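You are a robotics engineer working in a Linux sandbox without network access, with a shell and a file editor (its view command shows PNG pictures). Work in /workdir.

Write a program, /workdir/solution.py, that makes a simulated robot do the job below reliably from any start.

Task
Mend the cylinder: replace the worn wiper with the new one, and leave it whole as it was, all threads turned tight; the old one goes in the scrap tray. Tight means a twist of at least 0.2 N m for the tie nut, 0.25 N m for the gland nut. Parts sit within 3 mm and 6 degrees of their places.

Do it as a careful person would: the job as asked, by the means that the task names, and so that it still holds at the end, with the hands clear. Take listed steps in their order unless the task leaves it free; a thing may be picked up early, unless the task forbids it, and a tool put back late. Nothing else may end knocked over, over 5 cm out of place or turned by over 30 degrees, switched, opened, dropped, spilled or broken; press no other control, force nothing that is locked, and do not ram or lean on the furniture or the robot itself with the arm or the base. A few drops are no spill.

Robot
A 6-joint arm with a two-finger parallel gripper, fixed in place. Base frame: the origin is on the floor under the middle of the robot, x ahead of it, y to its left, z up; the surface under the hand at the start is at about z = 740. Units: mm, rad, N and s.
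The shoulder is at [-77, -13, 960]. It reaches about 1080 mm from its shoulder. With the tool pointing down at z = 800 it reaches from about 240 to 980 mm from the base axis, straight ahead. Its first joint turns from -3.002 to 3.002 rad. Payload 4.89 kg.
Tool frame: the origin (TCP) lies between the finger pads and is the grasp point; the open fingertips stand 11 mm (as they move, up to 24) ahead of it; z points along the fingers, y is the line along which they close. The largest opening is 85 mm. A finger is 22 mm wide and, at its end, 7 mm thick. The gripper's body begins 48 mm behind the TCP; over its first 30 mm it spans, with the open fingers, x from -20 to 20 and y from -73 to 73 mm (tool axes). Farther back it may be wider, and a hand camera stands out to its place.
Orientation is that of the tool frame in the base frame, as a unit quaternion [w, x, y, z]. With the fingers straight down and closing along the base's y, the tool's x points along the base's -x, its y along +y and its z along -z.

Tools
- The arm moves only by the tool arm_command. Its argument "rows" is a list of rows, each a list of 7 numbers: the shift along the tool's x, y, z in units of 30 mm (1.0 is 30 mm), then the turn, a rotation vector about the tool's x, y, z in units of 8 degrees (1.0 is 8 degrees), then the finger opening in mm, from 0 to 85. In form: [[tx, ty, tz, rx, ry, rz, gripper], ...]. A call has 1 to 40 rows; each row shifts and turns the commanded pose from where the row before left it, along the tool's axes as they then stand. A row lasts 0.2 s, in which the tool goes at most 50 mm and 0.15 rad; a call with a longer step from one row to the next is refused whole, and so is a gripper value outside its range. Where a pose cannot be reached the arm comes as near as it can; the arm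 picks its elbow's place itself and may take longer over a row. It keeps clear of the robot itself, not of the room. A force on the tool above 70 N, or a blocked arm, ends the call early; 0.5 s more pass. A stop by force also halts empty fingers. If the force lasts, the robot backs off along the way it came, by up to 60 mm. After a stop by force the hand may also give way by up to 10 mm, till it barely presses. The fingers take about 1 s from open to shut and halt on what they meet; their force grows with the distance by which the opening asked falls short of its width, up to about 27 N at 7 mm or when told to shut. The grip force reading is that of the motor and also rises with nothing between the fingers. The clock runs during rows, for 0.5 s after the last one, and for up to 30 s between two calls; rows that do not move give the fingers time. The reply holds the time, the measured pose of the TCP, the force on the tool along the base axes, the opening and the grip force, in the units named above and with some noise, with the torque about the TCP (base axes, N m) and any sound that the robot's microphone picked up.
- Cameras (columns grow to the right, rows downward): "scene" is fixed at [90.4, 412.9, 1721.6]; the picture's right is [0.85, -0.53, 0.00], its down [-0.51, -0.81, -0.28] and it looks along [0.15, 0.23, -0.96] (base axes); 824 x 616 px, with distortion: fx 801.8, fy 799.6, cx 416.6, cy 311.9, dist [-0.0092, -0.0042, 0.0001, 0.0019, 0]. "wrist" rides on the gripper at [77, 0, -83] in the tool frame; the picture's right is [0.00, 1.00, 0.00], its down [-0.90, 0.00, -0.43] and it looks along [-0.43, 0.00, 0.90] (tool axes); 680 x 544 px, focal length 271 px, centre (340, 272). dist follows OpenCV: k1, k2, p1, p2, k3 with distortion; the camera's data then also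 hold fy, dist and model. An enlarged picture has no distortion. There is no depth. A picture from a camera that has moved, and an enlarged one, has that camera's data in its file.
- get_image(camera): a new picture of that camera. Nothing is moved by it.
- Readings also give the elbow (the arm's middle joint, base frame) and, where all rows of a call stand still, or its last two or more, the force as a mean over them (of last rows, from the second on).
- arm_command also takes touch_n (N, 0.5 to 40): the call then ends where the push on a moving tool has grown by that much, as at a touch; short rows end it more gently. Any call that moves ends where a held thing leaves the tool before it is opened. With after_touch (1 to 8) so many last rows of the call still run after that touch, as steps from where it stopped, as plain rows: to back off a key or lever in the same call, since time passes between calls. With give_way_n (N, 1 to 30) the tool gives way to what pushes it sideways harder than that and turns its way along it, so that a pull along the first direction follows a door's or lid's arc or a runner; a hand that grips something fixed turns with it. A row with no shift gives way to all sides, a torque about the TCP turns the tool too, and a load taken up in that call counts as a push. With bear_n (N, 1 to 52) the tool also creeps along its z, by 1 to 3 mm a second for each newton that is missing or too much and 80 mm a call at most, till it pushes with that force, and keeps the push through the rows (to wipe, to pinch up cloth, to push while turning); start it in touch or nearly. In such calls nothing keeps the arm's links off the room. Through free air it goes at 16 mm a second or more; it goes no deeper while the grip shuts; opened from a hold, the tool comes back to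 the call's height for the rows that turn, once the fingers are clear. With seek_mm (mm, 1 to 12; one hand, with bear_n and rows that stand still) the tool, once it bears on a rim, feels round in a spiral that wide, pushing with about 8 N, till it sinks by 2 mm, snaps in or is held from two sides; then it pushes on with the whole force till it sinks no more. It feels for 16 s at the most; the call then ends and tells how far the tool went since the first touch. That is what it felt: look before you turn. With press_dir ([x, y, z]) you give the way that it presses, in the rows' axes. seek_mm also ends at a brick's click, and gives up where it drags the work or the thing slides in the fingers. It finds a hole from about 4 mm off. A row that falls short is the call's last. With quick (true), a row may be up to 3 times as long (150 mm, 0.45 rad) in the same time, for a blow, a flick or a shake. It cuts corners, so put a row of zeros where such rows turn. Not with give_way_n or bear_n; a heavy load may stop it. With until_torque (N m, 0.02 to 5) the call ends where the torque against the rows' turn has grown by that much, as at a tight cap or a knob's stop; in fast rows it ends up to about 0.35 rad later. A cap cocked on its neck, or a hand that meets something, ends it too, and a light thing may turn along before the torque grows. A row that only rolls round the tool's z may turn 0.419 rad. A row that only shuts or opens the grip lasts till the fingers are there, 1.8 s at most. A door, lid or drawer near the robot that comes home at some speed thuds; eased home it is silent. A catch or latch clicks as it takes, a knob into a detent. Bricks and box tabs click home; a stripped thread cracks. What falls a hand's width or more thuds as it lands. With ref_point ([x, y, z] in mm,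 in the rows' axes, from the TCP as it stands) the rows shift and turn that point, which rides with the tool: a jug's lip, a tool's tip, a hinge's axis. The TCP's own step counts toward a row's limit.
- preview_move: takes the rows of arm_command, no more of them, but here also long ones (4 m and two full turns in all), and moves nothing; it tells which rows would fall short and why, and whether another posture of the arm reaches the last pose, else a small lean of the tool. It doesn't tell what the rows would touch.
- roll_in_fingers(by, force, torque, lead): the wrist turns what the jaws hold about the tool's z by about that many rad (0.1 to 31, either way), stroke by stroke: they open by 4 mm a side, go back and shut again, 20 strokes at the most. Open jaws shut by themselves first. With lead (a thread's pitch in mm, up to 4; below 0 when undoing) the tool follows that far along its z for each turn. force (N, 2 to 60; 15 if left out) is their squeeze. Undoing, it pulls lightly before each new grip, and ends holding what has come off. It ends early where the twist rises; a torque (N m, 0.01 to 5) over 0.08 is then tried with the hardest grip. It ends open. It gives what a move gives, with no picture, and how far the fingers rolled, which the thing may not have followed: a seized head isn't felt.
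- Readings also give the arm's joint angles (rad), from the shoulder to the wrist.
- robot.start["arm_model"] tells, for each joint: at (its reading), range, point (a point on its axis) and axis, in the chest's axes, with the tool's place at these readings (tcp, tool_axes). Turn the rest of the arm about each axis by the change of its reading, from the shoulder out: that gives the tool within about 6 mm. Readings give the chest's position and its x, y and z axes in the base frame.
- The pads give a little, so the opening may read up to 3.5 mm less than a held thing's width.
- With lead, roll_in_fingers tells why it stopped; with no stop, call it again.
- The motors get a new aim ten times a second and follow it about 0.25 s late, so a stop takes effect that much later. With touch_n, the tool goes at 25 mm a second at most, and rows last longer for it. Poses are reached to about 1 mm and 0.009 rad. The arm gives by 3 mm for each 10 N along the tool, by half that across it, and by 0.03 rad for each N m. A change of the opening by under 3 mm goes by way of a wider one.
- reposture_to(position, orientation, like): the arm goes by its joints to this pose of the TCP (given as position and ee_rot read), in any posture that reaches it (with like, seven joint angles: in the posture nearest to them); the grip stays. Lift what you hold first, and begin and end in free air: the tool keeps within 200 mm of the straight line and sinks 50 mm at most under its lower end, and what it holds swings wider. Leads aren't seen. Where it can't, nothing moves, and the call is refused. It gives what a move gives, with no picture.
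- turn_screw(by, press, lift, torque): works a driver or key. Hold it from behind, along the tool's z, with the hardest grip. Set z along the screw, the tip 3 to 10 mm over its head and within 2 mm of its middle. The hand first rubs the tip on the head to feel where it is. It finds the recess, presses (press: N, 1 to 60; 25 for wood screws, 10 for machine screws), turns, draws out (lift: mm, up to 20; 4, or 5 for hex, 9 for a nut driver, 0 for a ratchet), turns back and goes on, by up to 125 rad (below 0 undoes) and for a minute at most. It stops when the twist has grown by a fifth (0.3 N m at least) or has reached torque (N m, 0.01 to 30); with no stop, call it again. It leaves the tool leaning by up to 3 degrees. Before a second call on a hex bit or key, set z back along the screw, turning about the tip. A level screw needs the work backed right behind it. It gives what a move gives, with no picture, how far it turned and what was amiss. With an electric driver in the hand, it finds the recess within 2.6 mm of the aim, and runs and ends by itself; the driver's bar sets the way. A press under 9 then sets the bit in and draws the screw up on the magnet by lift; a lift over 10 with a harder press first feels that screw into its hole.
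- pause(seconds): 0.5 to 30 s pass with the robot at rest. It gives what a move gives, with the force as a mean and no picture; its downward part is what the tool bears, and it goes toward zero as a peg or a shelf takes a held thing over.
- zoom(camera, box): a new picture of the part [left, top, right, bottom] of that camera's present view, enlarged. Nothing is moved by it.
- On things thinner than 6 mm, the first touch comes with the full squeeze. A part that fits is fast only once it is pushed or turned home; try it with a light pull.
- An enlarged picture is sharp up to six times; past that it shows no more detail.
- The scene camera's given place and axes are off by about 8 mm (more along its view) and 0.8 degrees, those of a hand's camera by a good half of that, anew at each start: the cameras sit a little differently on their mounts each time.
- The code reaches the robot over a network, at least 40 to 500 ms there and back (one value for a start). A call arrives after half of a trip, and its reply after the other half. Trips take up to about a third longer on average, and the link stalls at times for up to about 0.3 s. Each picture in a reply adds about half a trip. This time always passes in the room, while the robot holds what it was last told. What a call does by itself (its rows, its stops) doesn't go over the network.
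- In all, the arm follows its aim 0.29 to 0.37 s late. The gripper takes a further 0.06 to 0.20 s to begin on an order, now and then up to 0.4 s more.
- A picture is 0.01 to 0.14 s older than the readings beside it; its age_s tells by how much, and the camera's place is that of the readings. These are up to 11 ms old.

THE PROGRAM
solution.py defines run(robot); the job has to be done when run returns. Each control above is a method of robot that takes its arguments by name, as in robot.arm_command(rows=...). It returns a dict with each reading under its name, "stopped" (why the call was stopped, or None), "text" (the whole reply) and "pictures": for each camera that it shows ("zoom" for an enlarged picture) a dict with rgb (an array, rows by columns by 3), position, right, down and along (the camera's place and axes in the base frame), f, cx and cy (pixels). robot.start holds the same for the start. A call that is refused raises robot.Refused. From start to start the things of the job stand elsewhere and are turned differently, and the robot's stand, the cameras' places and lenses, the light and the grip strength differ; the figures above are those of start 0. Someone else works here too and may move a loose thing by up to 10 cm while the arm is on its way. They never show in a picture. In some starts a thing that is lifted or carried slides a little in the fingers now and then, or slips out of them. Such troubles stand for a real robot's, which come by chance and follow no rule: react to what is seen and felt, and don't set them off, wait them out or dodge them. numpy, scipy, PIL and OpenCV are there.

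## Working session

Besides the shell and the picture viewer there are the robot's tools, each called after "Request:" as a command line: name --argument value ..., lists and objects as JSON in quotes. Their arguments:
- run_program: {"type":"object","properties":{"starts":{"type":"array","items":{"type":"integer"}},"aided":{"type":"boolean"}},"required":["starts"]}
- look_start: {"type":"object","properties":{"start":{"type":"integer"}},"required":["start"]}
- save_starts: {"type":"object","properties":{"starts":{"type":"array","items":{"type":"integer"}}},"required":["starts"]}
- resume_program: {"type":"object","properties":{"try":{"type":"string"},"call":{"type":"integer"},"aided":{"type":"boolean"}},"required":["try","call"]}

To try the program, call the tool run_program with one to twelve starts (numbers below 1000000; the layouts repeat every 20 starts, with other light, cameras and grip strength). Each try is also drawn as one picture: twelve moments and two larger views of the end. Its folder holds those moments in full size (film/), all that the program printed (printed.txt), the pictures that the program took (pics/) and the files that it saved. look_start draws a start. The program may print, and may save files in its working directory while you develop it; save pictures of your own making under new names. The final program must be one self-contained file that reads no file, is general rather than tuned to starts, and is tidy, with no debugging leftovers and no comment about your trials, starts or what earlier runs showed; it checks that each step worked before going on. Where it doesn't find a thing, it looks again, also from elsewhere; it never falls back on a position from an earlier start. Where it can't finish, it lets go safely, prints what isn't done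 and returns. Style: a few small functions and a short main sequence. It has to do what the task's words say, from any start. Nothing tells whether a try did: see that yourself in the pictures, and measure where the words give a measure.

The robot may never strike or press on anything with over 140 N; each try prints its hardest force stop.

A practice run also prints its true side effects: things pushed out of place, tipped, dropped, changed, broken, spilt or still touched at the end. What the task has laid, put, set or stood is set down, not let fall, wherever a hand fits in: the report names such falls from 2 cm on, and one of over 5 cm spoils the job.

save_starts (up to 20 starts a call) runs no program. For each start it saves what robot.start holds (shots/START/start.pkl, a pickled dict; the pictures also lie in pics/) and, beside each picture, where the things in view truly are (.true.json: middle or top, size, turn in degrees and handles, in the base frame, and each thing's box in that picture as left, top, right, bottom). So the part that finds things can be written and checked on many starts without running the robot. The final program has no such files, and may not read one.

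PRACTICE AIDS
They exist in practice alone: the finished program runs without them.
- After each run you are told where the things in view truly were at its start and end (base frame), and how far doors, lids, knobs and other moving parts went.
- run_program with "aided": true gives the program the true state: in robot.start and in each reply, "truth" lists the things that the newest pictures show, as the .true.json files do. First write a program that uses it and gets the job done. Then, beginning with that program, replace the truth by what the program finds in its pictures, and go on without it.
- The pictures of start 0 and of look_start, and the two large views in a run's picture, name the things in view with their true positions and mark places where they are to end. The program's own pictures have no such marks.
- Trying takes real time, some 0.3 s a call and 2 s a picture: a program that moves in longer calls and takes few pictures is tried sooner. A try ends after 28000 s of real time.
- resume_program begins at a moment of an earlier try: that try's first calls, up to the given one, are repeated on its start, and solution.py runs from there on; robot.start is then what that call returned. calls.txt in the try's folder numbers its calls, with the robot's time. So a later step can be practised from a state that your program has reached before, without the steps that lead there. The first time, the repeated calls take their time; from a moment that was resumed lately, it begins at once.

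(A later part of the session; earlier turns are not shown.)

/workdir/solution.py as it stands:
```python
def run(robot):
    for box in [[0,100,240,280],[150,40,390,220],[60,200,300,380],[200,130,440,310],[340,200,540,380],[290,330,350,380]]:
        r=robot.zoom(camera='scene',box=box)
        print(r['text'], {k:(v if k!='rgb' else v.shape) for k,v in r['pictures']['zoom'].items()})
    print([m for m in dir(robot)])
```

Request:
run_program --starts '[0]' --aided true

```text
start 0: the program ran to its end; ended at 3 s after 6 calls; force stops 0; side effects: none; picture: runs/002_start0/film.png
truly, at the start (base frame, mm): cylinder barrel middle [280.0, 670.0, 793.0], turned 0.0 degrees; piston rod middle [280.0, 670.0, 835.0], turned 0.0 degrees; cylinder head middle [297.0, 670.0, 834.0], turned 0.0 degrees; wiper middle [113.0, 683.0, 745.0], turned 27.0 degrees; tie nut middle [241.0, 631.0, 844.0], turned 0.0 degrees; tie nut middle [241.0, 709.0, 844.0], turned 0.0 degrees; tie nut middle [319.0, 631.0, 844.0], turned 0.0 degrees; tie nut middle [319.0, 709.0, 844.0], turned 0.0 degrees; port cap middle [204.0, 670.0, 776.0], turned 0.0 degrees; port cap middle [356.0, 670.0, 847.0], turned 0.0 degrees; gland nut middle [280.0, 670.0, 859.0], turned 0.0 degrees; clamp pad middle [280.0, 670.0, 896.0], turned 0.0 degrees; scrap top [318.0, 519.0, 744.0], turned 47.0 degrees
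truly, at the end (base frame, mm): cylinder barrel middle [280.0, 670.0, 793.0], turned 0.0 degrees; piston rod middle [280.0, 670.0, 835.0], turned 0.0 degrees; cylinder head middle [297.0, 670.0, 834.0], turned 0.0 degrees; wiper middle [113.0, 683.0, 745.0], turned 27.0 degrees; tie nut middle [241.0, 631.0, 844.0], turned 0.0 degrees; tie nut middle [241.0, 709.0, 844.0], turned 0.0 degrees; tie nut middle [319.0, 631.0, 844.0], turned 0.0 degrees; tie nut middle [319.0, 709.0, 844.0], turned 0.0 degrees; port cap middle [204.0, 670.0, 776.0], turned 0.0 degrees; port cap middle [356.0, 670.0, 847.0], turned 0.0 degrees; gland nut middle [280.0, 670.0, 859.0], turned 0.0 degrees; clamp pad middle [280.0, 670.0, 896.0], turned 0.0 degrees; scrap top [318.0, 519.0, 744.0], turned 47.0 degrees
3.38 times; it has an f, cx and cy of its own {'position': array([  90.4,  412.9, 1721.6]), 'right': array([ 0.8455, -0.5339,  0.    ]), 'down': array([-0.5133, -0.8129, -0.275 ]), 'along': array([ 0.1468,  0.2325, -0.9614]), 'f': 2706.3, 'cx': 1418.5, 'cy': 721.3, 'age_s': 0.027, 'rgb': (613, 824, 3)}
3.38 times; it has an f, cx and cy of its own {'position': array([  90.4,  412.9, 1721.6]), 'right': array([ 0.8455, -0.5339,  0.    ]), 'down': array([-0.5133, -0.8129, -0.275 ]), 'along': array([ 0.1468,  0.2325, -0.9614]), 'f': 2708.8, 'cx': 909.5, 'cy': 924.6, 'age_s': 0.044, 'rgb': (613, 824, 3)}
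3.38 times; it has an f, cx and cy of its own {'position': array([  90.4,  412.9, 1721.6]), 'right': array([ 0.8455, -0.5339,  0.    ]), 'down': array([-0.5133, -0.8129, -0.275 ]), 'along': array([ 0.1468,  0.2325, -0.9614]), 'f': 2712.5, 'cx': 1215.6, 'cy': 381.2, 'age_s': 0.031, 'rgb': (613, 824, 3)}
3.39 times; it has an f, cx and cy of its own {'position': array([  90.4,  412.9, 1721.6]), 'right': array([ 0.8455, -0.5339,  0.    ]), 'down': array([-0.5133, -0.8129, -0.275 ]), 'along': array([ 0.1468,  0.2325, -0.9614]), 'f': 2717.4, 'cx': 740.5, 'cy': 619.5, 'age_s': 0.039, 'rgb': (613, 824, 3)}
3.40 times; it has an f, cx and cy of its own {'position': array([  90.4,  412.9, 1721.6]), 'right': array([ 0.8455, -0.5339,  0.    ]), 'down': array([-0.5133, -0.8129, -0.275 ]), 'along': array([ 0.1468,  0.2325, -0.9614]), 'f': 2722.4, 'cx': 332.7, 'cy': 381.2, 'age_s': 0.046, 'rgb': (613, 824, 3)}
12.20 times; it has an f, cx and cy of its own {'position': array([  90.4,  412.9, 1721.6]), 'right': array([ 0.8455, -0.5339,  0.    ]), 'down': array([-0.5133, -0.8129, -0.275 ]), 'along': array([ 0.1468,  0.2325, -0.9614]), 'f': 9782.8, 'cx': 1592.1, 'cy': -221.3, 'age_s': 0.044, 'rgb': (613, 824, 3)}
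['Refused', '__class__', '__delattr__', '__dict__', '__dir__', '__doc__', '__eq__', '__firstlineno__', '__format__', '__ge__', '__getattr__', '__getattribute__', '__getstate__', '__gt__', '__hash__', '__init__', '__init_subclass__', '__le__', '__lt__', '__module__', '__ne__', '__new__', '__reduce__', '__reduce_ex__', '__repr__', '__setattr__', '__sizeof__', '__static_attributes__', '__str__', '__subclasshook__', '__weakref__', '_answer', '_n', 'start']
```

```bash
cd /workdir; ls -R runs; cat runs/002_start0/calls.txt; python3 -c "
from PIL import Image
import glob
f=sorted(glob.glob('runs/002_start0/pics/*zoom*.png'))
print(f)
W=Image.new('RGB',(824*2,613*2))
for i in range(4): W.paste(Image.open(f[i]),((i%2)*824,(i//2)*613))
W.save('v/a.png')
W=Image.new('RGB',(824*2,613))
for i in range(2): W.paste(Image.open(f[4+i]),((i%2)*824,(i//2)*613))
W.save('v/b.png')
"
```

```text
runs:
002_start0

runs/002_start0:
calls.txt
film
film.png
pics
printed.txt
solution.py

runs/002_start0/film:
00_0s.png
01_0s.png
02_0s.png
03_0s.png
04_0s.png
05_0s.png
06_3s.png
07_3s.png
08_3s.png
09_3s.png
10_3s.png
11_3s.png

runs/002_start0/pics:
000_scene.json
000_scene.png
000_wrist.json
000_wrist.png
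001_zoom.json
001_zoom.png
002_zoom.json
002_zoom.png
003_zoom.json
003_zoom.png
004_zoom.json
004_zoom.png
005_zoom.json
005_zoom.png
006_zoom.json
006_zoom.png
1 0.2 s zoom
2 0.7 s zoom
3 1.1 s zoom
4 1.5 s zoom
5 2.0 s zoom
6 2.4 s zoom
['runs/002_start0/pics/001_zoom.png', 'runs/002_start0/pics/002_zoom.png', 'runs/002_start0/pics/003_zoom.png', 'runs/002_start0/pics/004_zoom.png', 'runs/002_start0/pics/005_zoom.png', 'runs/002_start0/pics/006_zoom.png']
```

View /workdir/v/a.png

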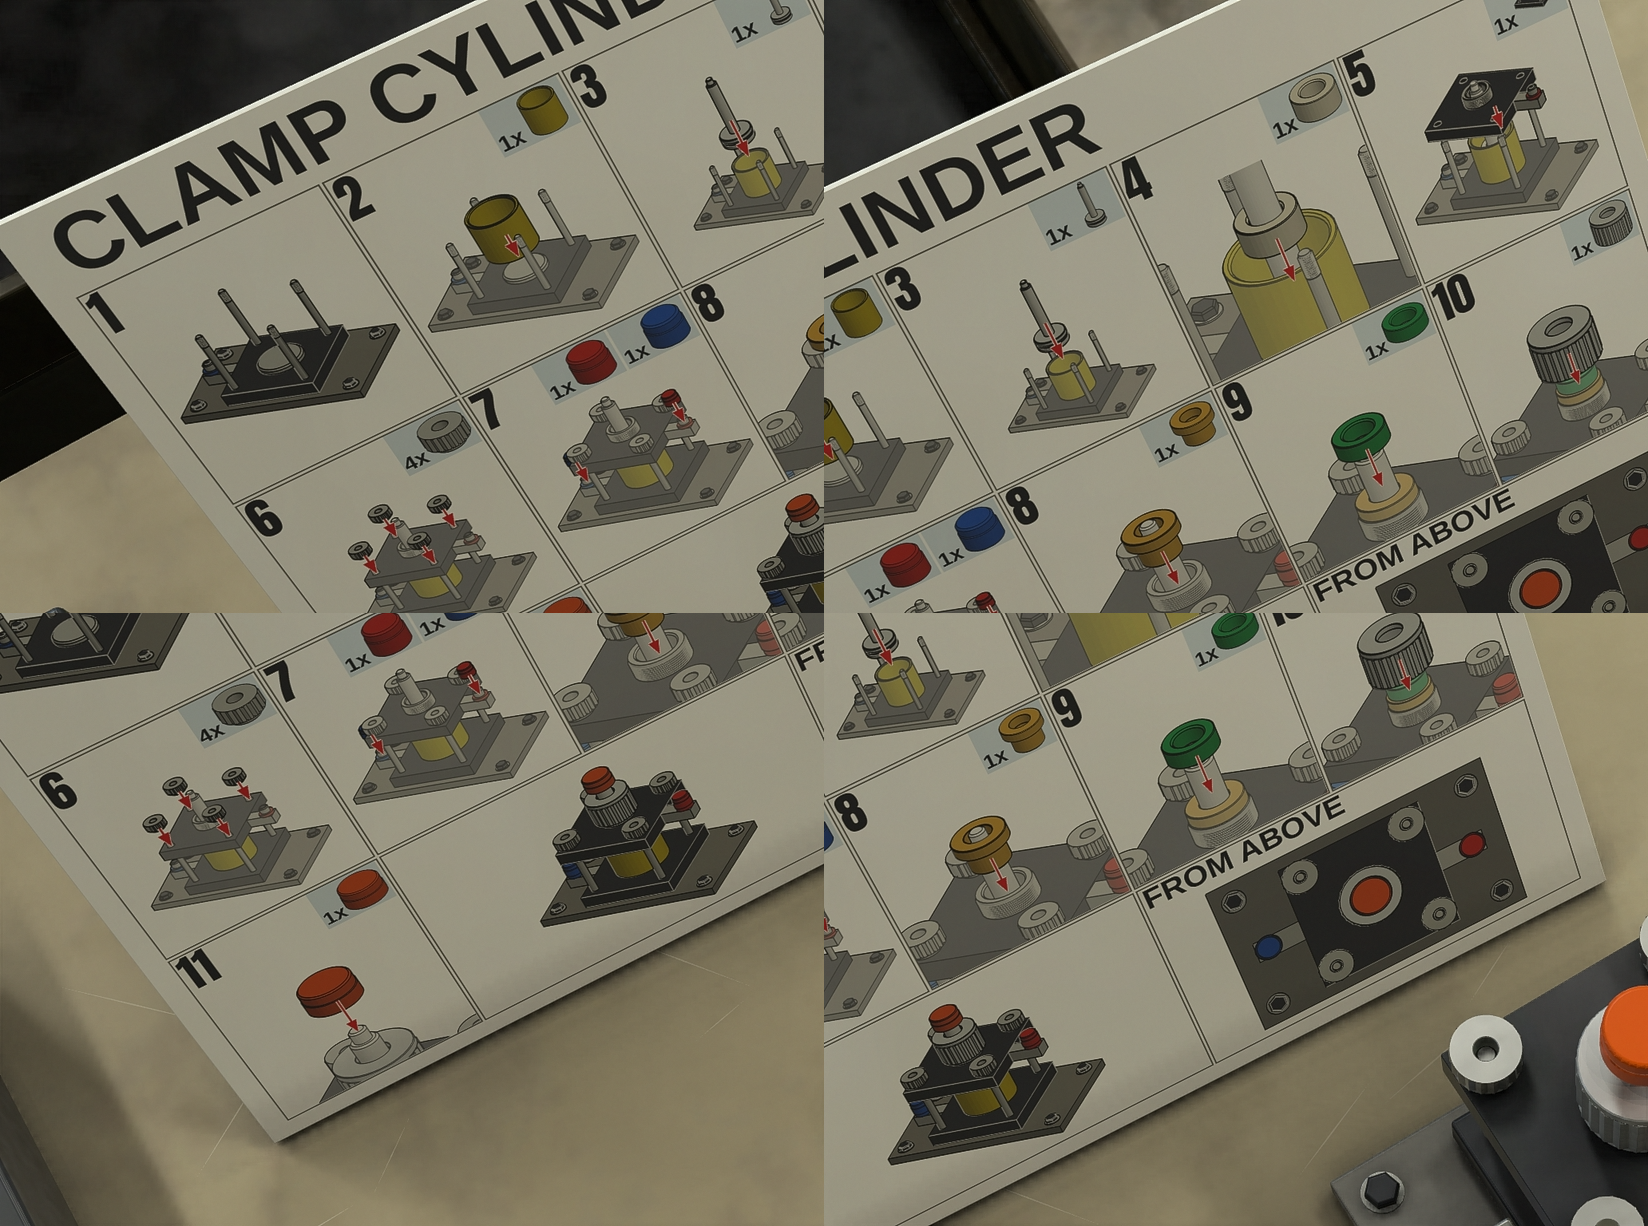

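View /workdir/v/b.png

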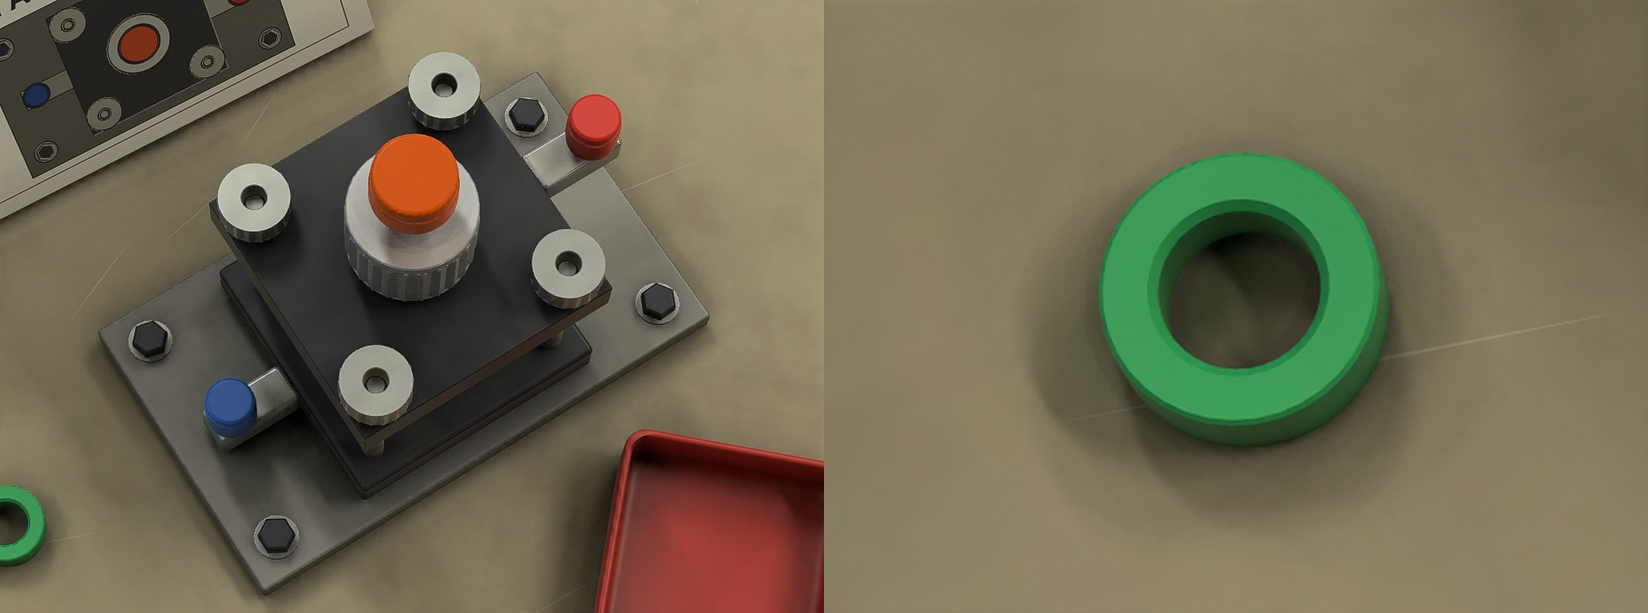

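```bash
cd /workdir; mkdir -p dev; cat > dev/base.py <<'E'
import numpy as np, cv2, pickle
from scipy.spatial.transform import Rotation as Rot
np.set_printoptions(precision=2,suppress=True)
def down(yaw):
    return Rot.from_euler('z',yaw).as_matrix()@np.diag([-1.,1,-1])
class Arm:
    def __init__(s,robot):
        s.r=robot; s.take(robot.start); s.grip=85 if s.last['grip_width']>80 else 0
    def take(s,r):
        s.last=r
        if 'position' in r:
            s.p=np.array(r['position'],float); q=r['ee_rot']; s.R=Rot.from_quat([q[1],q[2],q[3],q[0]]).as_matrix()
        return r
    def show(s,tag):
        r=s.last
        print(tag,'t',r['clock'],'p',s.p,'yaw %.1f'%np.degrees(np.arctan2(-s.R[1,0],-s.R[0,0])),'z',(s.R[:2,2]*1000).round(0),'F',r['force'],'M',r['moment'],'w',r['grip_width'],r['grip_force'],'stop',r['stopped'], '|', extra(r))
    def go(s,p,R=None,grip=None,step=40,turn=.14,hold=0,**kw):
        if grip is not None: s.grip=grip
        R=s.R if R is None else R
        d=np.array(p,float)-s.p; w=Rot.from_matrix(s.R.T@R).as_rotvec()
        n=max(1,int(np.ceil(max(np.linalg.norm(d)/step,np.linalg.norm(w)/turn))))
        rows=[];Rk=s.R
        for k in range(n):
            rows.append([*(Rk.T@d/n/30),*(w/n/np.radians(8)),s.grip]); Rk=Rk@Rot.from_rotvec(w/n).as_matrix()
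        rows+=[[0]*6+[s.grip]]*hold
        rows=[[float(x) for x in r] for r in rows]
        for i in range(0,len(rows),40):
            r=s.take(s.r.arm_command(rows=rows[i:i+40],**kw))
            if r['stopped']: break
        return r
    def set(s,g,n=1):
        s.grip=g
        return s.take(s.r.arm_command(rows=[[0]*6+[g]]*n))
def extra(r):
    known=('clock','position','ee_rot','force:','moment','grip_','joint','elbow','chest')
    return ' / '.join(l for l in r['text'].split('\n') if not l.startswith(known))
def truth(r,name):
    return [t for t in r['truth'] if t['name']==name]
E
cat > dev/e1.py <<'E'
def run(robot):
    a=Arm(robot)
    print(robot.start['truth'])
    c=np.array([280,670.,0]); y=np.pi/2
    a.go(c+[0,0,1050],down(y)); a.show('over'); print(a.last['text'], a.last.keys(), a.last['pictures'].keys())
    a.go(c+[0,0,980],down(y)); a.show('over')
    r=robot.get_image(camera='wrist'); print(r['text'],r.keys())
    r=robot.zoom(camera='wrist',box=[240,190,440,350])
    a.go(c+[0,0,940],down(y)); a.show('over')
    r=robot.get_image(camera='wrist')
    a.go(c+[0,0,899],down(y),grip=50,step=20); a.show('at')
    a.go(c+[0,0,899],down(y),grip=50,hold=3); a.show('at')
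    r=robot.get_image(camera='wrist')
    a.set(0); a.show('shut')
    a.set(0,3); a.show('shut')
    r=robot.get_image(camera='wrist')
    for i in range(8):
        a.take(robot.arm_command(rows=[[0,0,-2/30,0,0,0,0]])); a.show('pull')
    a.go(c+[0,0,960],down(y),step=10); a.show('up')
    r=robot.get_image(camera='wrist')
    print(r['truth'])
    r=robot.zoom(camera='wrist',box=[240,190,440,350])
    r=robot.zoom(camera='wrist',box=[240,320,440,480])
E
cat dev/base.py dev/e1.py > solution.py
```

```text
(no output)
```

Request:
run_program --starts '[0]' --aided true

```text
start 0: the program ran to its end; ended at 25 s after 24 calls; force stops 0; side effects: cy pad is still touched; picture: runs/003_start0/film.png
truly, at the start (base frame, mm): cylinder barrel middle [280.0, 670.0, 793.0], turned 0.0 degrees; piston rod middle [280.0, 670.0, 835.0], turned 0.0 degrees; cylinder head middle [297.0, 670.0, 834.0], turned 0.0 degrees; wiper middle [113.0, 683.0, 745.0], turned 27.0 degrees; tie nut middle [241.0, 631.0, 844.0], turned 0.0 degrees; tie nut middle [241.0, 709.0, 844.0], turned 0.0 degrees; tie nut middle [319.0, 631.0, 844.0], turned 0.0 degrees; tie nut middle [319.0, 709.0, 844.0], turned 0.0 degrees; port cap middle [204.0, 670.0, 776.0], turned 0.0 degrees; port cap middle [356.0, 670.0, 847.0], turned 0.0 degrees; gland nut middle [280.0, 670.0, 859.0], turned 0.0 degrees; clamp pad middle [280.0, 670.0, 896.0], turned 0.0 degrees; scrap top [318.0, 519.0, 744.0], turned 47.0 degrees
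truly, at the end (base frame, mm): piston rod middle [280.0, 670.0, 835.0], turned 0.0 degrees; cylinder head middle [297.0, 670.0, 834.0], turned 0.0 degrees; wiper middle [113.0, 683.0, 745.0], turned 27.0 degrees; tie nut middle [241.0, 631.0, 844.0], turned 0.0 degrees; tie nut middle [241.0, 709.0, 844.0], turned 0.0 degrees; tie nut middle [319.0, 631.0, 844.0], turned 0.0 degrees; tie nut middle [319.0, 709.0, 844.0], turned 0.0 degrees; port cap middle [204.0, 670.0, 776.0], turned 0.0 degrees; port cap middle [356.0, 670.0, 847.0], turned 0.0 degrees; gland nut middle [280.0, 670.0, 859.0], turned 0.0 degrees; clamp pad middle [278.0, 669.0, 956.0], turned -1.0 degrees; worn wiper middle [280.0, 670.0, 864.0], turned 0.0 degrees; scrap top [318.0, 519.0, 744.0], turned 47.0 degrees; scrap tray middle [318.0, 519.0, 754.0], turned 47.0 degrees; leaflet middle [133.0, 888.0, 873.0], turned -3.0 degrees
d: pop
pull t 19.9 p [280.8 668.9 913.9] yaw 90.3 z [-3. -3.] F [0.0, 0.3, -0.5] M [-0.01, 0.03, -0.01] w 29.5 27.1 stop None | 
pull t 20.9 p [281.  668.9 915.8] yaw 90.3 z [-3. -3.] F [0.4, 0.3, -0.2] M [0.05, -0.04, -0.01] w 29.5 26.6 stop None | 
pull t 22.0 p [280.9 668.7 917.7] yaw 90.3 z [-3. -3.] F [-0.5, -0.9, -0.2] M [-0.01, 0.0, -0.03] w 29.5 26.8 stop None | 
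up t 23.8 p [278.3 669.1 960.1] yaw 89.8 z [-4. -1.] F [0.0, 0.1, -0.2] M [0.01, 0.02, -0.02] w 29.5 26.9 stop None | 
[{'name': 'piston rod', 'centre': [280.0, 670.0, 835.0], 'size': [49.0, 49.0, 125.0], 'yaw': 0.0, 'tilt': 0, 'foot_top_z': [772.0, 897.0]}, {'name': 'cylinder head', 'centre': [297.0, 670.0, 834.0], 'size': [136.0, 102.0, 34.0], 'yaw': 0.0, 'tilt': 0, 'foot_top_z': [817.0, 851.0]}, {'name': 'wiper', 'centre': [113.0, 683.0, 745.0], 'size': [29.0, 29.0, 11.0], 'yaw': 27.0, 'tilt': 0, 'foot_top_z': [740.0, 751.0]}, {'name': 'tie nut', 'centre': [241.0, 631.0, 844.0], 'size': [26.0, 26.0, 15.0], 'yaw': 0.0, 'tilt': 0, 'foot_top_z': [837.0, 852.0]}, {'name': 'tie nut', 'centre': [241.0, 709.0, 844.0], 'size': [26.0, 26.0, 15.0], 'yaw': 0.0, 'tilt': 0, 'foot_top_z': [837.0, 852.0]}, {'name': 'tie nut', 'centre': [319.0, 631.0, 844.0], 'size': [26.0, 26.0, 15.0], 'yaw': 0.0, 'tilt': 0, 'foot_top_z': [837.0, 852.0]}, {'name': 'tie nut', 'centre': [319.0, 709.0, 844.0], 'size': [26.0, 26.0, 15.0], 'yaw': 0.0, 'tilt': 0, 'foot_top_z': [837.0, 852.0]}, {'name': 'port cap', 'centre': [204.0, 670.0, 776.0], 'size': [19.0, 19.0, 14.0], 'yaw': 0.0, 'tilt': 0, 'foot_top_z': [769.0, 784.0]}, {'name': 'port cap', 'centre': [356.0, 670.0, 847.0], 'size': [19.0, 19.0, 14.0], 'yaw': 0.0, 'tilt': 0, 'foot_top_z': [840.0, 855.0]}, {'name': 'gland nut', 'centre': [280.0, 670.0, 859.0], 'size': [46.0, 46.0, 32.0], 'yaw': 0.0, 'tilt': 0, 'foot_top_z': [843.0, 875.0]}, {'name': 'clamp pad', 'centre': [278.0, 669.0, 956.0], 'size': [30.0, 30.0, 16.0], 'yaw': -1.0, 'tilt': 0, 'foot_top_z': [948.0, 965.0]}, {'name': 'worn wiper', 'centre': [280.0, 670.0, 864.0], 'size': [29.0, 29.0, 11.0], 'yaw': 0.0, 'tilt': 0, 'foot_top_z': [859.0, 870.0]}, {'name': 'scrap', 'top': [318.0, 519.0,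 744.0], 'size': [104.0, 79.0], 'yaw': 47.0}, {'name': 'scrap tray', 'centre': [318.0, 519.0, 754.0], 'size': [110.0, 85.0, 28.0], 'yaw': 47.0, 'tilt': 0, 'foot_top_z': [740.0, 768.0]}, {'name': 'leaflet', 'centre': [133.0, 888.0, 873.0], 'size': [420.0, 193.0, 265.0], 'yaw': -3.0, 'tilt': 0, 'foot_top_z': [740.0, 1005.0]}]
```

```bash
cd /workdir; cut -c1-250 runs/003_start0/printed.txt; ls runs/003_start0/pics; cat > dev/sheet.py <<'E'
import sys,glob
from PIL import Image,ImageDraw
out=sys.argv[1]; cols=int(sys.argv[2]); w=int(sys.argv[3]); f=sys.argv[4:]
h=int(w*.8)
W=Image.new('RGB',(cols*w,h*((len(f)+cols-1)//cols)))
for i,n in enumerate(f):
    im=Image.open(n).convert('RGB'); k=min(w/im.width,h/im.height); im=im.resize((int(im.width*k),int(im.height*k)),Image.LANCZOS)
    ImageDraw.Draw(im).text((3,3),n.split('/')[-1],fill=(255,255,0))
    W.paste(im,((i%cols)*w,(i//cols)*h))
W.save(out)
E
python3 dev/sheet.py v/a.png 3 660 $(ls runs/003_start0/pics/*.png | tail -n +3)
```

```text
[{'name': 'cylinder barrel', 'centre': [280.0, 670.0, 793.0], 'size': [58.0, 58.0, 55.0], 'yaw': 0.0, 'tilt': 0, 'foot_top_z': [766.0, 821.0]}, {'name': 'piston rod', 'centre': [280.0, 670.0, 835.0], 'size': [49.0, 49.0, 125.0], 'yaw': 0.0, 'tilt': 0
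over t 3.2 p [ 281.4  670.5 1050.7] yaw 89.8 z [-3.  0.] F [-0.2, -0.2, -0.2] M [0.0, -0.03, -0.03] w 85.4 0.1 stop None | 
clock: 3.2
position: [281.4, 670.5, 1050.7]
ee_rot: [-0.001, -0.706, 0.708, 0.001]
force: [-0.2, -0.2, -0.2]
moment: [0.0, -0.03, -0.03]
grip_width: 85.4
grip_force: 0.1
joint angles: [1.059, 0.499, 0.0, 1.175, 1.672, 1.569, -0.51]
elbow: [155.0, 181.8, 1333.9]
joints allow a turn about the tool's z of: [3.491, -2.443]
chest position: [0.2, 0.0, 960.1]
chest axes: [[1.0, -0.0001, 0.0], [0.0001, 1.0, 0.0], [0.0, 0.0, 1.0]] dict_keys(['stopped', 'text', 'clock', 'position', 'ee_rot', 'force', 'moment', 'grip_width', 'grip_force', 'joint angles', 'elbow', "joints allow a turn about the tool's z of", '
over t 4.5 p [279.5 669.4 980.2] yaw 90.3 z [-0.  3.] F [0.4, 0.0, 0.0] M [0.0, 0.0, -0.02] w 85.4 0.1 stop None | 
taken dict_keys(['stopped', 'text', 'taken', 'truth', 'pictures'])
over t 6.5 p [278.2 670.1 938.3] yaw 89.8 z [ 7. -4.] F [0.1, 0.7, 0.0] M [0.0, -0.01, 0.01] w 85.4 0.1 stop None | 
at t 8.2 p [280.6 671.4 897. ] yaw 89.8 z [0. 3.] F [0.1, 0.7, -0.1] M [0.0, 0.03, -0.04] w 50.1 0.1 stop None | 
at t 9.9 p [281.  670.  900.1] yaw 90.3 z [-6. -6.] F [0.5, 0.2, 0.2] M [0.01, 0.01, -0.03] w 50.1 0.0 stop None | mean force: [-0.02, -0.05, 0.12]
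shut t 11.7 p [280.8 670.1 900.2] yaw 90.3 z [-6. -6.] F [-0.4, 0.4, 0.7] M [-0.01, 0.04, 0.0] w 29.5 26.9 stop None | mean force: [-0.57, -0.15, 0.25]
shut t 13.2 p [280.8 670.  900.2] yaw 90.3 z [-6. -6.] F [-0.8, -0.2, 0.2] M [0.04, 0.04, -0.03] w 29.5 26.5 stop None | mean force: [-0.78, 0.27, 0.46]
pull t 14.7 p [280.3 669.1 901. ] yaw 90.3 z [-6. -3.] F [0.6, 1.8, -4.6] M [0.04, -0.04, 0.0] w 29.5 26.9 stop None | 
pull t 15.7 p [281.2 669.8 902.4] yaw 90.3 z [-8. -6.] F [-2.8, 1.5, -3.8] M [0.01, 0.08, 0.0] w 29.5 27.2 stop None | 
pull t 16.8 p [280.8 669.9 905.2] yaw 90.3 z [-6. -6.] F [-1.1, -1.5, -3.6] M [0.0, 0.04, -0.02] w 29.5 27.2 stop None | 
pull t 17.8 p [280.9 669.5 906.7] yaw 90.3 z [-10.  -4.] F [-2.8, 1.6, -4.2] M [0.08, 0.12, -0.01] w 29.5 26.8 stop None | 
pull t 18.9 p [281.8 668.3 911.4] yaw 90.3 z [-3. -6.] F [-1.1, -0.1, -0.6] M [0.06, -0.05, 0.0] w 29.5 27.3 stop None | heard: pop
pull t 19.9 p [280.8 668.9 913.9] yaw 90.3 z [-3. -3.] F [0.0, 0.3, -0.5] M [-0.01, 0.03, -0.01] w 29.5 27.1 stop None | 
pull t 20.9 p [281.  668.9 915.8] yaw 90.3 z [-3. -3.] F [0.4, 0.3, -0.2] M [0.05, -0.04, -0.01] w 29.5 26.6 stop None | 
pull t 22.0 p [280.9 668.7 917.7] yaw 90.3 z [-3. -3.] F [-0.5, -0.9, -0.2] M [-0.01, 0.0, -0.03] w 29.5 26.8 stop None | 
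up t 23.8 p [278.3 669.1 960.1] yaw 89.8 z [-4. -1.] F [0.0, 0.1, -0.2] M [0.01, 0.02, -0.02] w 29.5 26.9 stop None | 
[{'name': 'piston rod', 'centre': [280.0, 670.0, 835.0], 'size': [49.0, 49.0, 125.0], 'yaw': 0.0, 'tilt': 0, 'foot_top_z': [772.0, 897.0]}, {'name': 'cylinder head', 'centre': [297.0, 670.0, 834.0], 'size': [136.0, 102.0, 34.0], 'yaw': 0.0, 'tilt': 0
000_scene.json
000_scene.png
000_wrist.json
000_wrist.png
003_wrist.json
003_wrist.png
004_zoom.json
004_zoom.png
007_wrist.json
007_wrist.png
010_wrist.json
010_wrist.png
014_wrist.json
014_wrist.png
026_wrist.json
026_wrist.png
027_zoom.json
027_zoom.png
028_zoom.json
028_zoom.png
```

View /workdir/v/a.png

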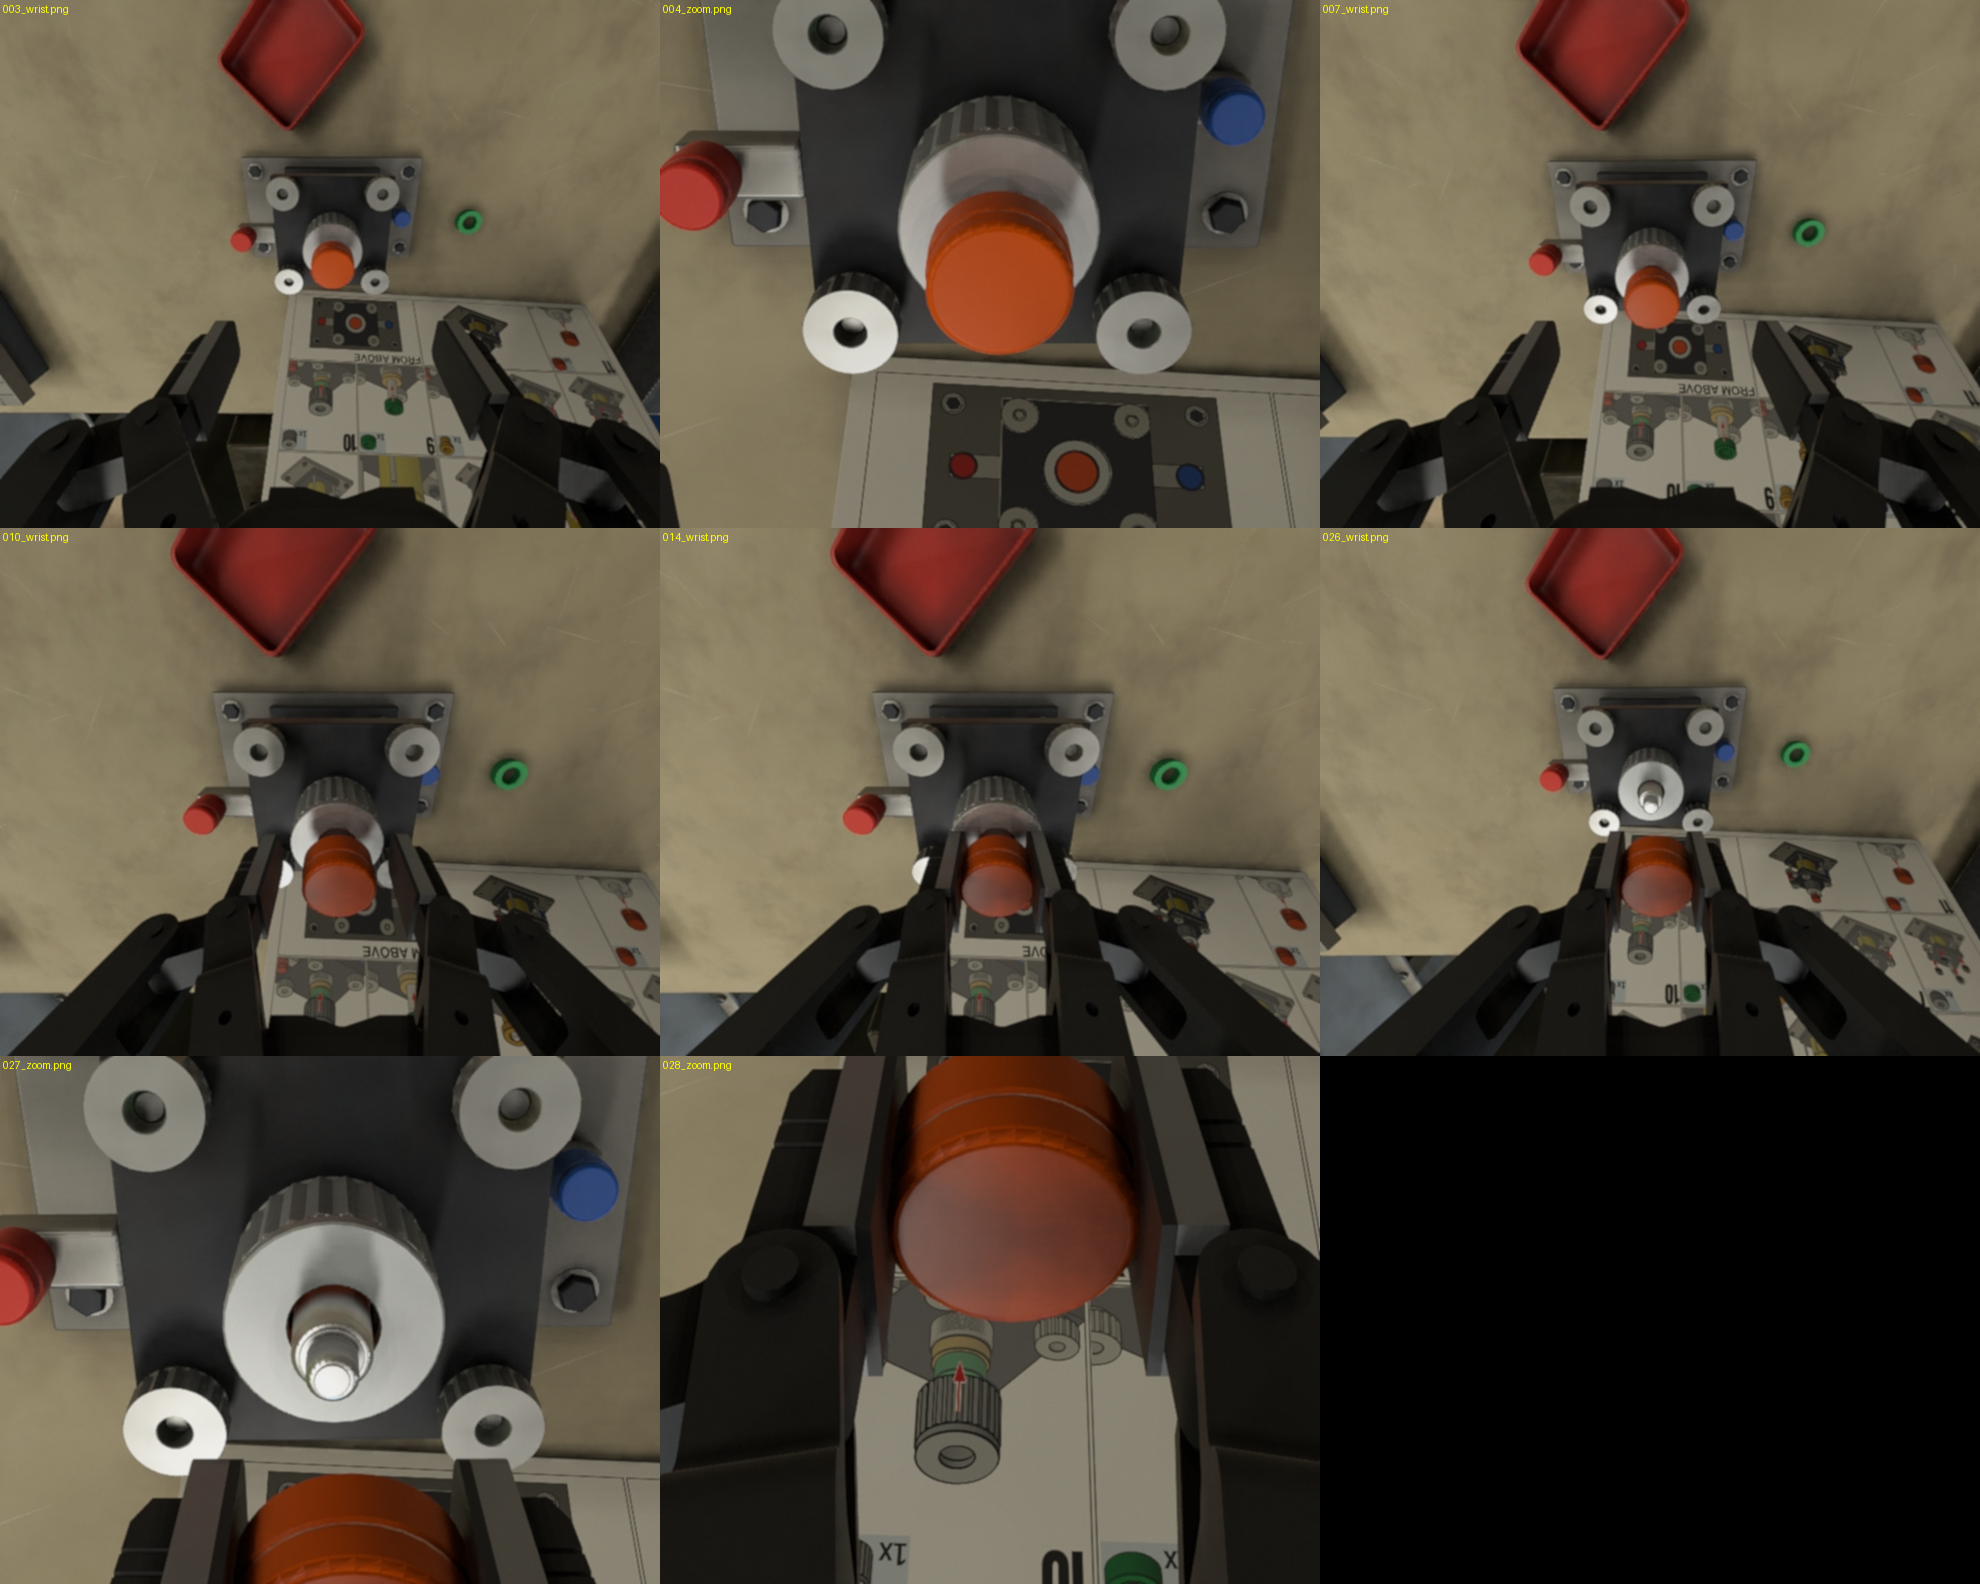

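```bash
cd /workdir; cat > dev/base.py <<'E'
import numpy as np, cv2, pickle
from scipy.spatial.transform import Rotation as Rot
np.set_printoptions(precision=2,suppress=True)
def down(yaw):
    return Rot.from_euler('z',yaw).as_matrix()@np.diag([-1.,1,-1])
class Arm:
    def __init__(s,robot,grip=None):
        s.r=robot; s.take(robot.start); s.grip=grip if grip is not None else 85 if s.last['grip_width']>80 else 0
        s.sync()
    def sync(s): s.cp=s.p.copy(); s.cR=s.R.copy()
    def take(s,r):
        s.last=r
        if 'position' in r:
            s.p=np.array(r['position'],float); q=r['ee_rot']; s.R=Rot.from_quat([q[1],q[2],q[3],q[0]]).as_matrix()
        return r
    def show(s,tag):
        r=s.last
        print(tag,'t',r['clock'],'p',s.p,'e',s.p-s.cp,'yaw %.1f'%np.degrees(np.arctan2(-s.R[1,0],-s.R[0,0])),'z',(s.R[:2,2]*1000).round(0),'F',r['force'],'M',r['moment'],'w',r['grip_width'],r['grip_force'],r['stopped'] or '', '|', extra(r))
    def go(s,p,R=None,grip=None,step=40,turn=.14,hold=0,**kw):
        if grip is not None: s.grip=grip
        R=s.cR if R is None else R
        d=np.array(p,float)-s.cp; w=Rot.from_matrix(s.cR.T@R).as_rotvec()
        n=max(1,int(np.ceil(max(np.linalg.norm(d)/step,np.linalg.norm(w)/turn))))
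        rows=[];Rk=s.cR
        for k in range(n):
            rows.append([*(Rk.T@d/n/30),*(w/n/np.radians(8)),s.grip]); Rk=Rk@Rot.from_rotvec(w/n).as_matrix()
        rows+=[[0]*6+[s.grip]]*hold
        rows=[[float(x) for x in r] for r in rows]
        s.cp=np.array(p,float); s.cR=R
        for i in range(0,len(rows),40):
            r=s.take(s.r.arm_command(rows=rows[i:i+40],**kw))
            if r['stopped']: s.sync(); break
        return r
    def set(s,g,n=1,**kw):
        s.grip=g
        return s.take(s.r.arm_command(rows=[[0]*6+[g]]*n,**kw))
def extra(r):
    known=('clock','position','ee_rot','force:','moment','grip_','joint','elbow','chest')
    return ' / '.join(l for l in r['text'].split('\n') if not l.startswith(known))
def truth(r,name):
    return [t for t in r['truth'] if t['name']==name]
def tell(r,*names):
    for t in r['truth']:
        if t['name'] in names: print('   T',t['name'],t['centre'],'yaw',t['yaw'],'tilt',t['tilt'],t['size'],t['foot_top_z'])
E
cat > dev/e2.py <<'E'
def run(robot):
    a=Arm(robot)
    c=np.array([280,670.,0]); y=np.pi/2
    a.go(c+[0,0,1050],down(y)); a.show('over')
    a.go(c+[0,0,980],down(y)); a.show('over')
    a.take(robot.pause(seconds=2)); a.show('pause')
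    for i in range(8):
        a.go(a.cp+[.3,0,0]); a.show('x+')
    for i in range(8):
        a.go(a.cp-[.3,0,0]); a.show('x-')
    for i in range(6):
        a.go(a.cp-[0,0,5]); a.show('z-')
    a.go(c+[0,0,914],down(y),grip=45,step=20); a.show('at')
    a.set(0); a.show('shut')
    a.go(c+[0,0,934],step=4); a.show('pull')
    a.go(c+[0,0,960]); 
    s=np.array([180,540.,0])
    a.go(s+[0,0,960]); a.go(s+[0,0,780]); a.show('low')
    a.go(s+[0,0,755],touch_n=3,step=3); a.show('touch')
    a.set(45); a.show('open')
    a.go(s+[0,0,960]); a.show('up')
    a.go(c+[0,0,960],grip=62); a.show('over')
    a.go(c+[0,0,877],step=20); a.show('at')
    tell(robot.get_image(camera='wrist'),'clamp pad','gland nut')
    for i in range(6):
        r=a.take(robot.roll_in_fingers(by=-6.28,force=40,lead=-2)); a.show('roll')
        tell(robot.get_image(camera='wrist'),'gland nut')
        if r['grip_force']>5: break
E
cat dev/base.py dev/e2.py > solution.py
```

```text
(no output)
```

Request:
run_program --starts '[0]' --aided true

```text
start 0: the program ran to its end; ended at 229 s after 47 calls; force stops 0; side effects: cy gland is still touched; picture: runs/004_start0/film.png
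truly, at the start (base frame, mm): cylinder barrel middle [280.0, 670.0, 793.0], turned 0.0 degrees; piston rod middle [280.0, 670.0, 835.0], turned 0.0 degrees; cylinder head middle [297.0, 670.0, 834.0], turned 0.0 degrees; wiper middle [113.0, 683.0, 745.0], turned 27.0 degrees; tie nut middle [241.0, 631.0, 844.0], turned 0.0 degrees; tie nut middle [241.0, 709.0, 844.0], turned 0.0 degrees; tie nut middle [319.0, 631.0, 844.0], turned 0.0 degrees; tie nut middle [319.0, 709.0, 844.0], turned 0.0 degrees; port cap middle [204.0, 670.0, 776.0], turned 0.0 degrees; port cap middle [356.0, 670.0, 847.0], turned 0.0 degrees; gland nut middle [280.0, 670.0, 859.0], turned 0.0 degrees; clamp pad middle [280.0, 670.0, 896.0], turned 0.0 degrees; scrap top [318.0, 519.0, 744.0], turned 47.0 degrees
truly, at the end (base frame, mm): piston rod middle [280.0, 670.0, 835.0], turned 0.0 degrees; cylinder head middle [297.0, 670.0, 834.0], turned 0.0 degrees; wiper middle [113.0, 683.0, 745.0], turned 27.0 degrees; tie nut middle [241.0, 631.0, 844.0], turned 0.0 degrees; tie nut middle [241.0, 709.0, 844.0], turned 0.0 degrees; tie nut middle [319.0, 631.0, 844.0], turned 0.0 degrees; tie nut middle [319.0, 709.0, 844.0], turned 0.0 degrees; port cap middle [204.0, 670.0, 776.0], turned 0.0 degrees; port cap middle [356.0, 670.0, 847.0], turned 0.0 degrees; gland nut middle [279.0, 669.0, 870.0], turned 119.0 degrees; clamp pad middle [180.0, 539.0, 748.0], turned 0.0 degrees; scrap top [318.0, 519.0, 744.0], turned 47.0 degrees; scrap tray middle [318.0, 519.0, 754.0], turned 47.0 degrees; leaflet middle [133.0, 888.0, 873.0], turned -3.0 degrees
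: the force on the tool changed by as much as was asked; the commanded pose now lies on the row's line, as far along as the tool got | stopped in row 7: the force on the tool changed by as much as was asked; the commanded pose now lies on the row's line, as far along as the tool got
open t 43.3 p [179.5 540.4 765.9] e [-1.1  0.5  0.1] yaw 90.3 z [-0.  3.] F [-0.9, 0.2, 0.7] M [0.01, -0.04, 0.05] w 44.8 0.0  | mean force: [0.13, 0.0, -0.02]
up t 45.2 p [179.  539.1 959.2] e [-1.  -0.9 -0.8] yaw 90.3 z [-0.  3.] F [0.7, -0.1, -0.7] M [0.0, -0.01, -0.01] w 44.8 0.0  | 
over t 47.0 p [277.4 669.3 960.2] e [-2.6 -0.7  0.2] yaw 90.3 z [-3. -0.] F [0.2, 0.9, -0.2] M [-0.03, 0.02, 0.03] w 62.1 0.0  | 
at t 48.9 p [279.  669.6 875.8] e [-1.  -0.4 -1.2] yaw 90.3 z [-0.  3.] F [-0.3, 0.7, -0.2] M [-0.01, 0.0, -0.01] w 62.1 0.0  | 
   T gland nut [280.0, 670.0, 859.0] yaw 0.0 tilt 0 [46.0, 46.0, 32.0] [843.0, 875.0]
   T clamp pad [180.0, 539.0, 748.0] yaw 0.0 tilt 0 [30.0, 30.0, 16.0] [740.0, 757.0]
roll t 96.7 p [279.9 669.8 878. ] e [-0.1 -0.2  1. ] yaw 89.0 z [17. 14.] F [-0.1, 0.7, -0.5] M [0.01, 0.0, -0.01] w 67.9 0.1  | mean force: [-0.01, 0.04, 0.17] / fingers rolled: -6.283 / strokes: 5
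   T gland nut [280.0, 670.0, 860.0] yaw 0.0 tilt 0 [46.0, 46.0, 32.0] [844.0, 876.0]
roll t 137.8 p [279.8 670.3 879.2] e [-0.2  0.3  2.2] yaw 89.0 z [17. 14.] F [0.3, -0.3, -0.2] M [0.01, 0.03, 0.01] w 67.9 0.2  | mean force: [0.13, 0.09, 0.06] / fingers rolled: -6.283 / strokes: 4
   T gland nut [280.0, 670.0, 862.0] yaw -1.0 tilt 0 [46.0, 46.0, 32.0] [846.0, 878.0]
roll t 179.2 p [279.9 669.4 881.8] e [-0.1 -0.6  4.8] yaw 88.9 z [20. 20.] F [0.1, 0.3, 0.1] M [-0.03, -0.02, 0.01] w 67.9 0.0  | mean force: [0.03, 0.14, -0.03] / fingers rolled: -6.283 / strokes: 4
   T gland nut [280.0, 670.0, 863.0] yaw -1.0 tilt 0 [46.0, 46.0, 32.0] [847.0, 879.0]
roll t 219.3 p [280.  670.1 883.4] e [0.  0.1 6.4] yaw 88.6 z [20. 25.] F [0.1, 0.3, 0.2] M [-0.01, 0.0, 0.0] w 67.9 0.1  | mean force: [-0.15, -0.21, 0.07] / fingers rolled: -6.283 / strokes: 4
   T gland nut [280.0, 670.0, 865.0] yaw -1.0 tilt 0 [46.0, 46.0, 32.0] [849.0, 881.0]
roll t 228.7 p [278.6 668.3 888.4] e [-1.4 -1.7 11.4] yaw -151.4 z [21. 30.] F [1.3, -0.3, -0.2] M [0.0, 0.0, -0.02] w 45.9 26.0 it has come off its thread and is still held | fingers rolled: -2.094 / strokes: 2 / stopped: it has come off its thread and is still held
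   T gland nut [279.0, 669.0, 870.0] yaw 119.0 tilt 3 [46.0, 46.0, 32.0] [853.0, 887.0]
```

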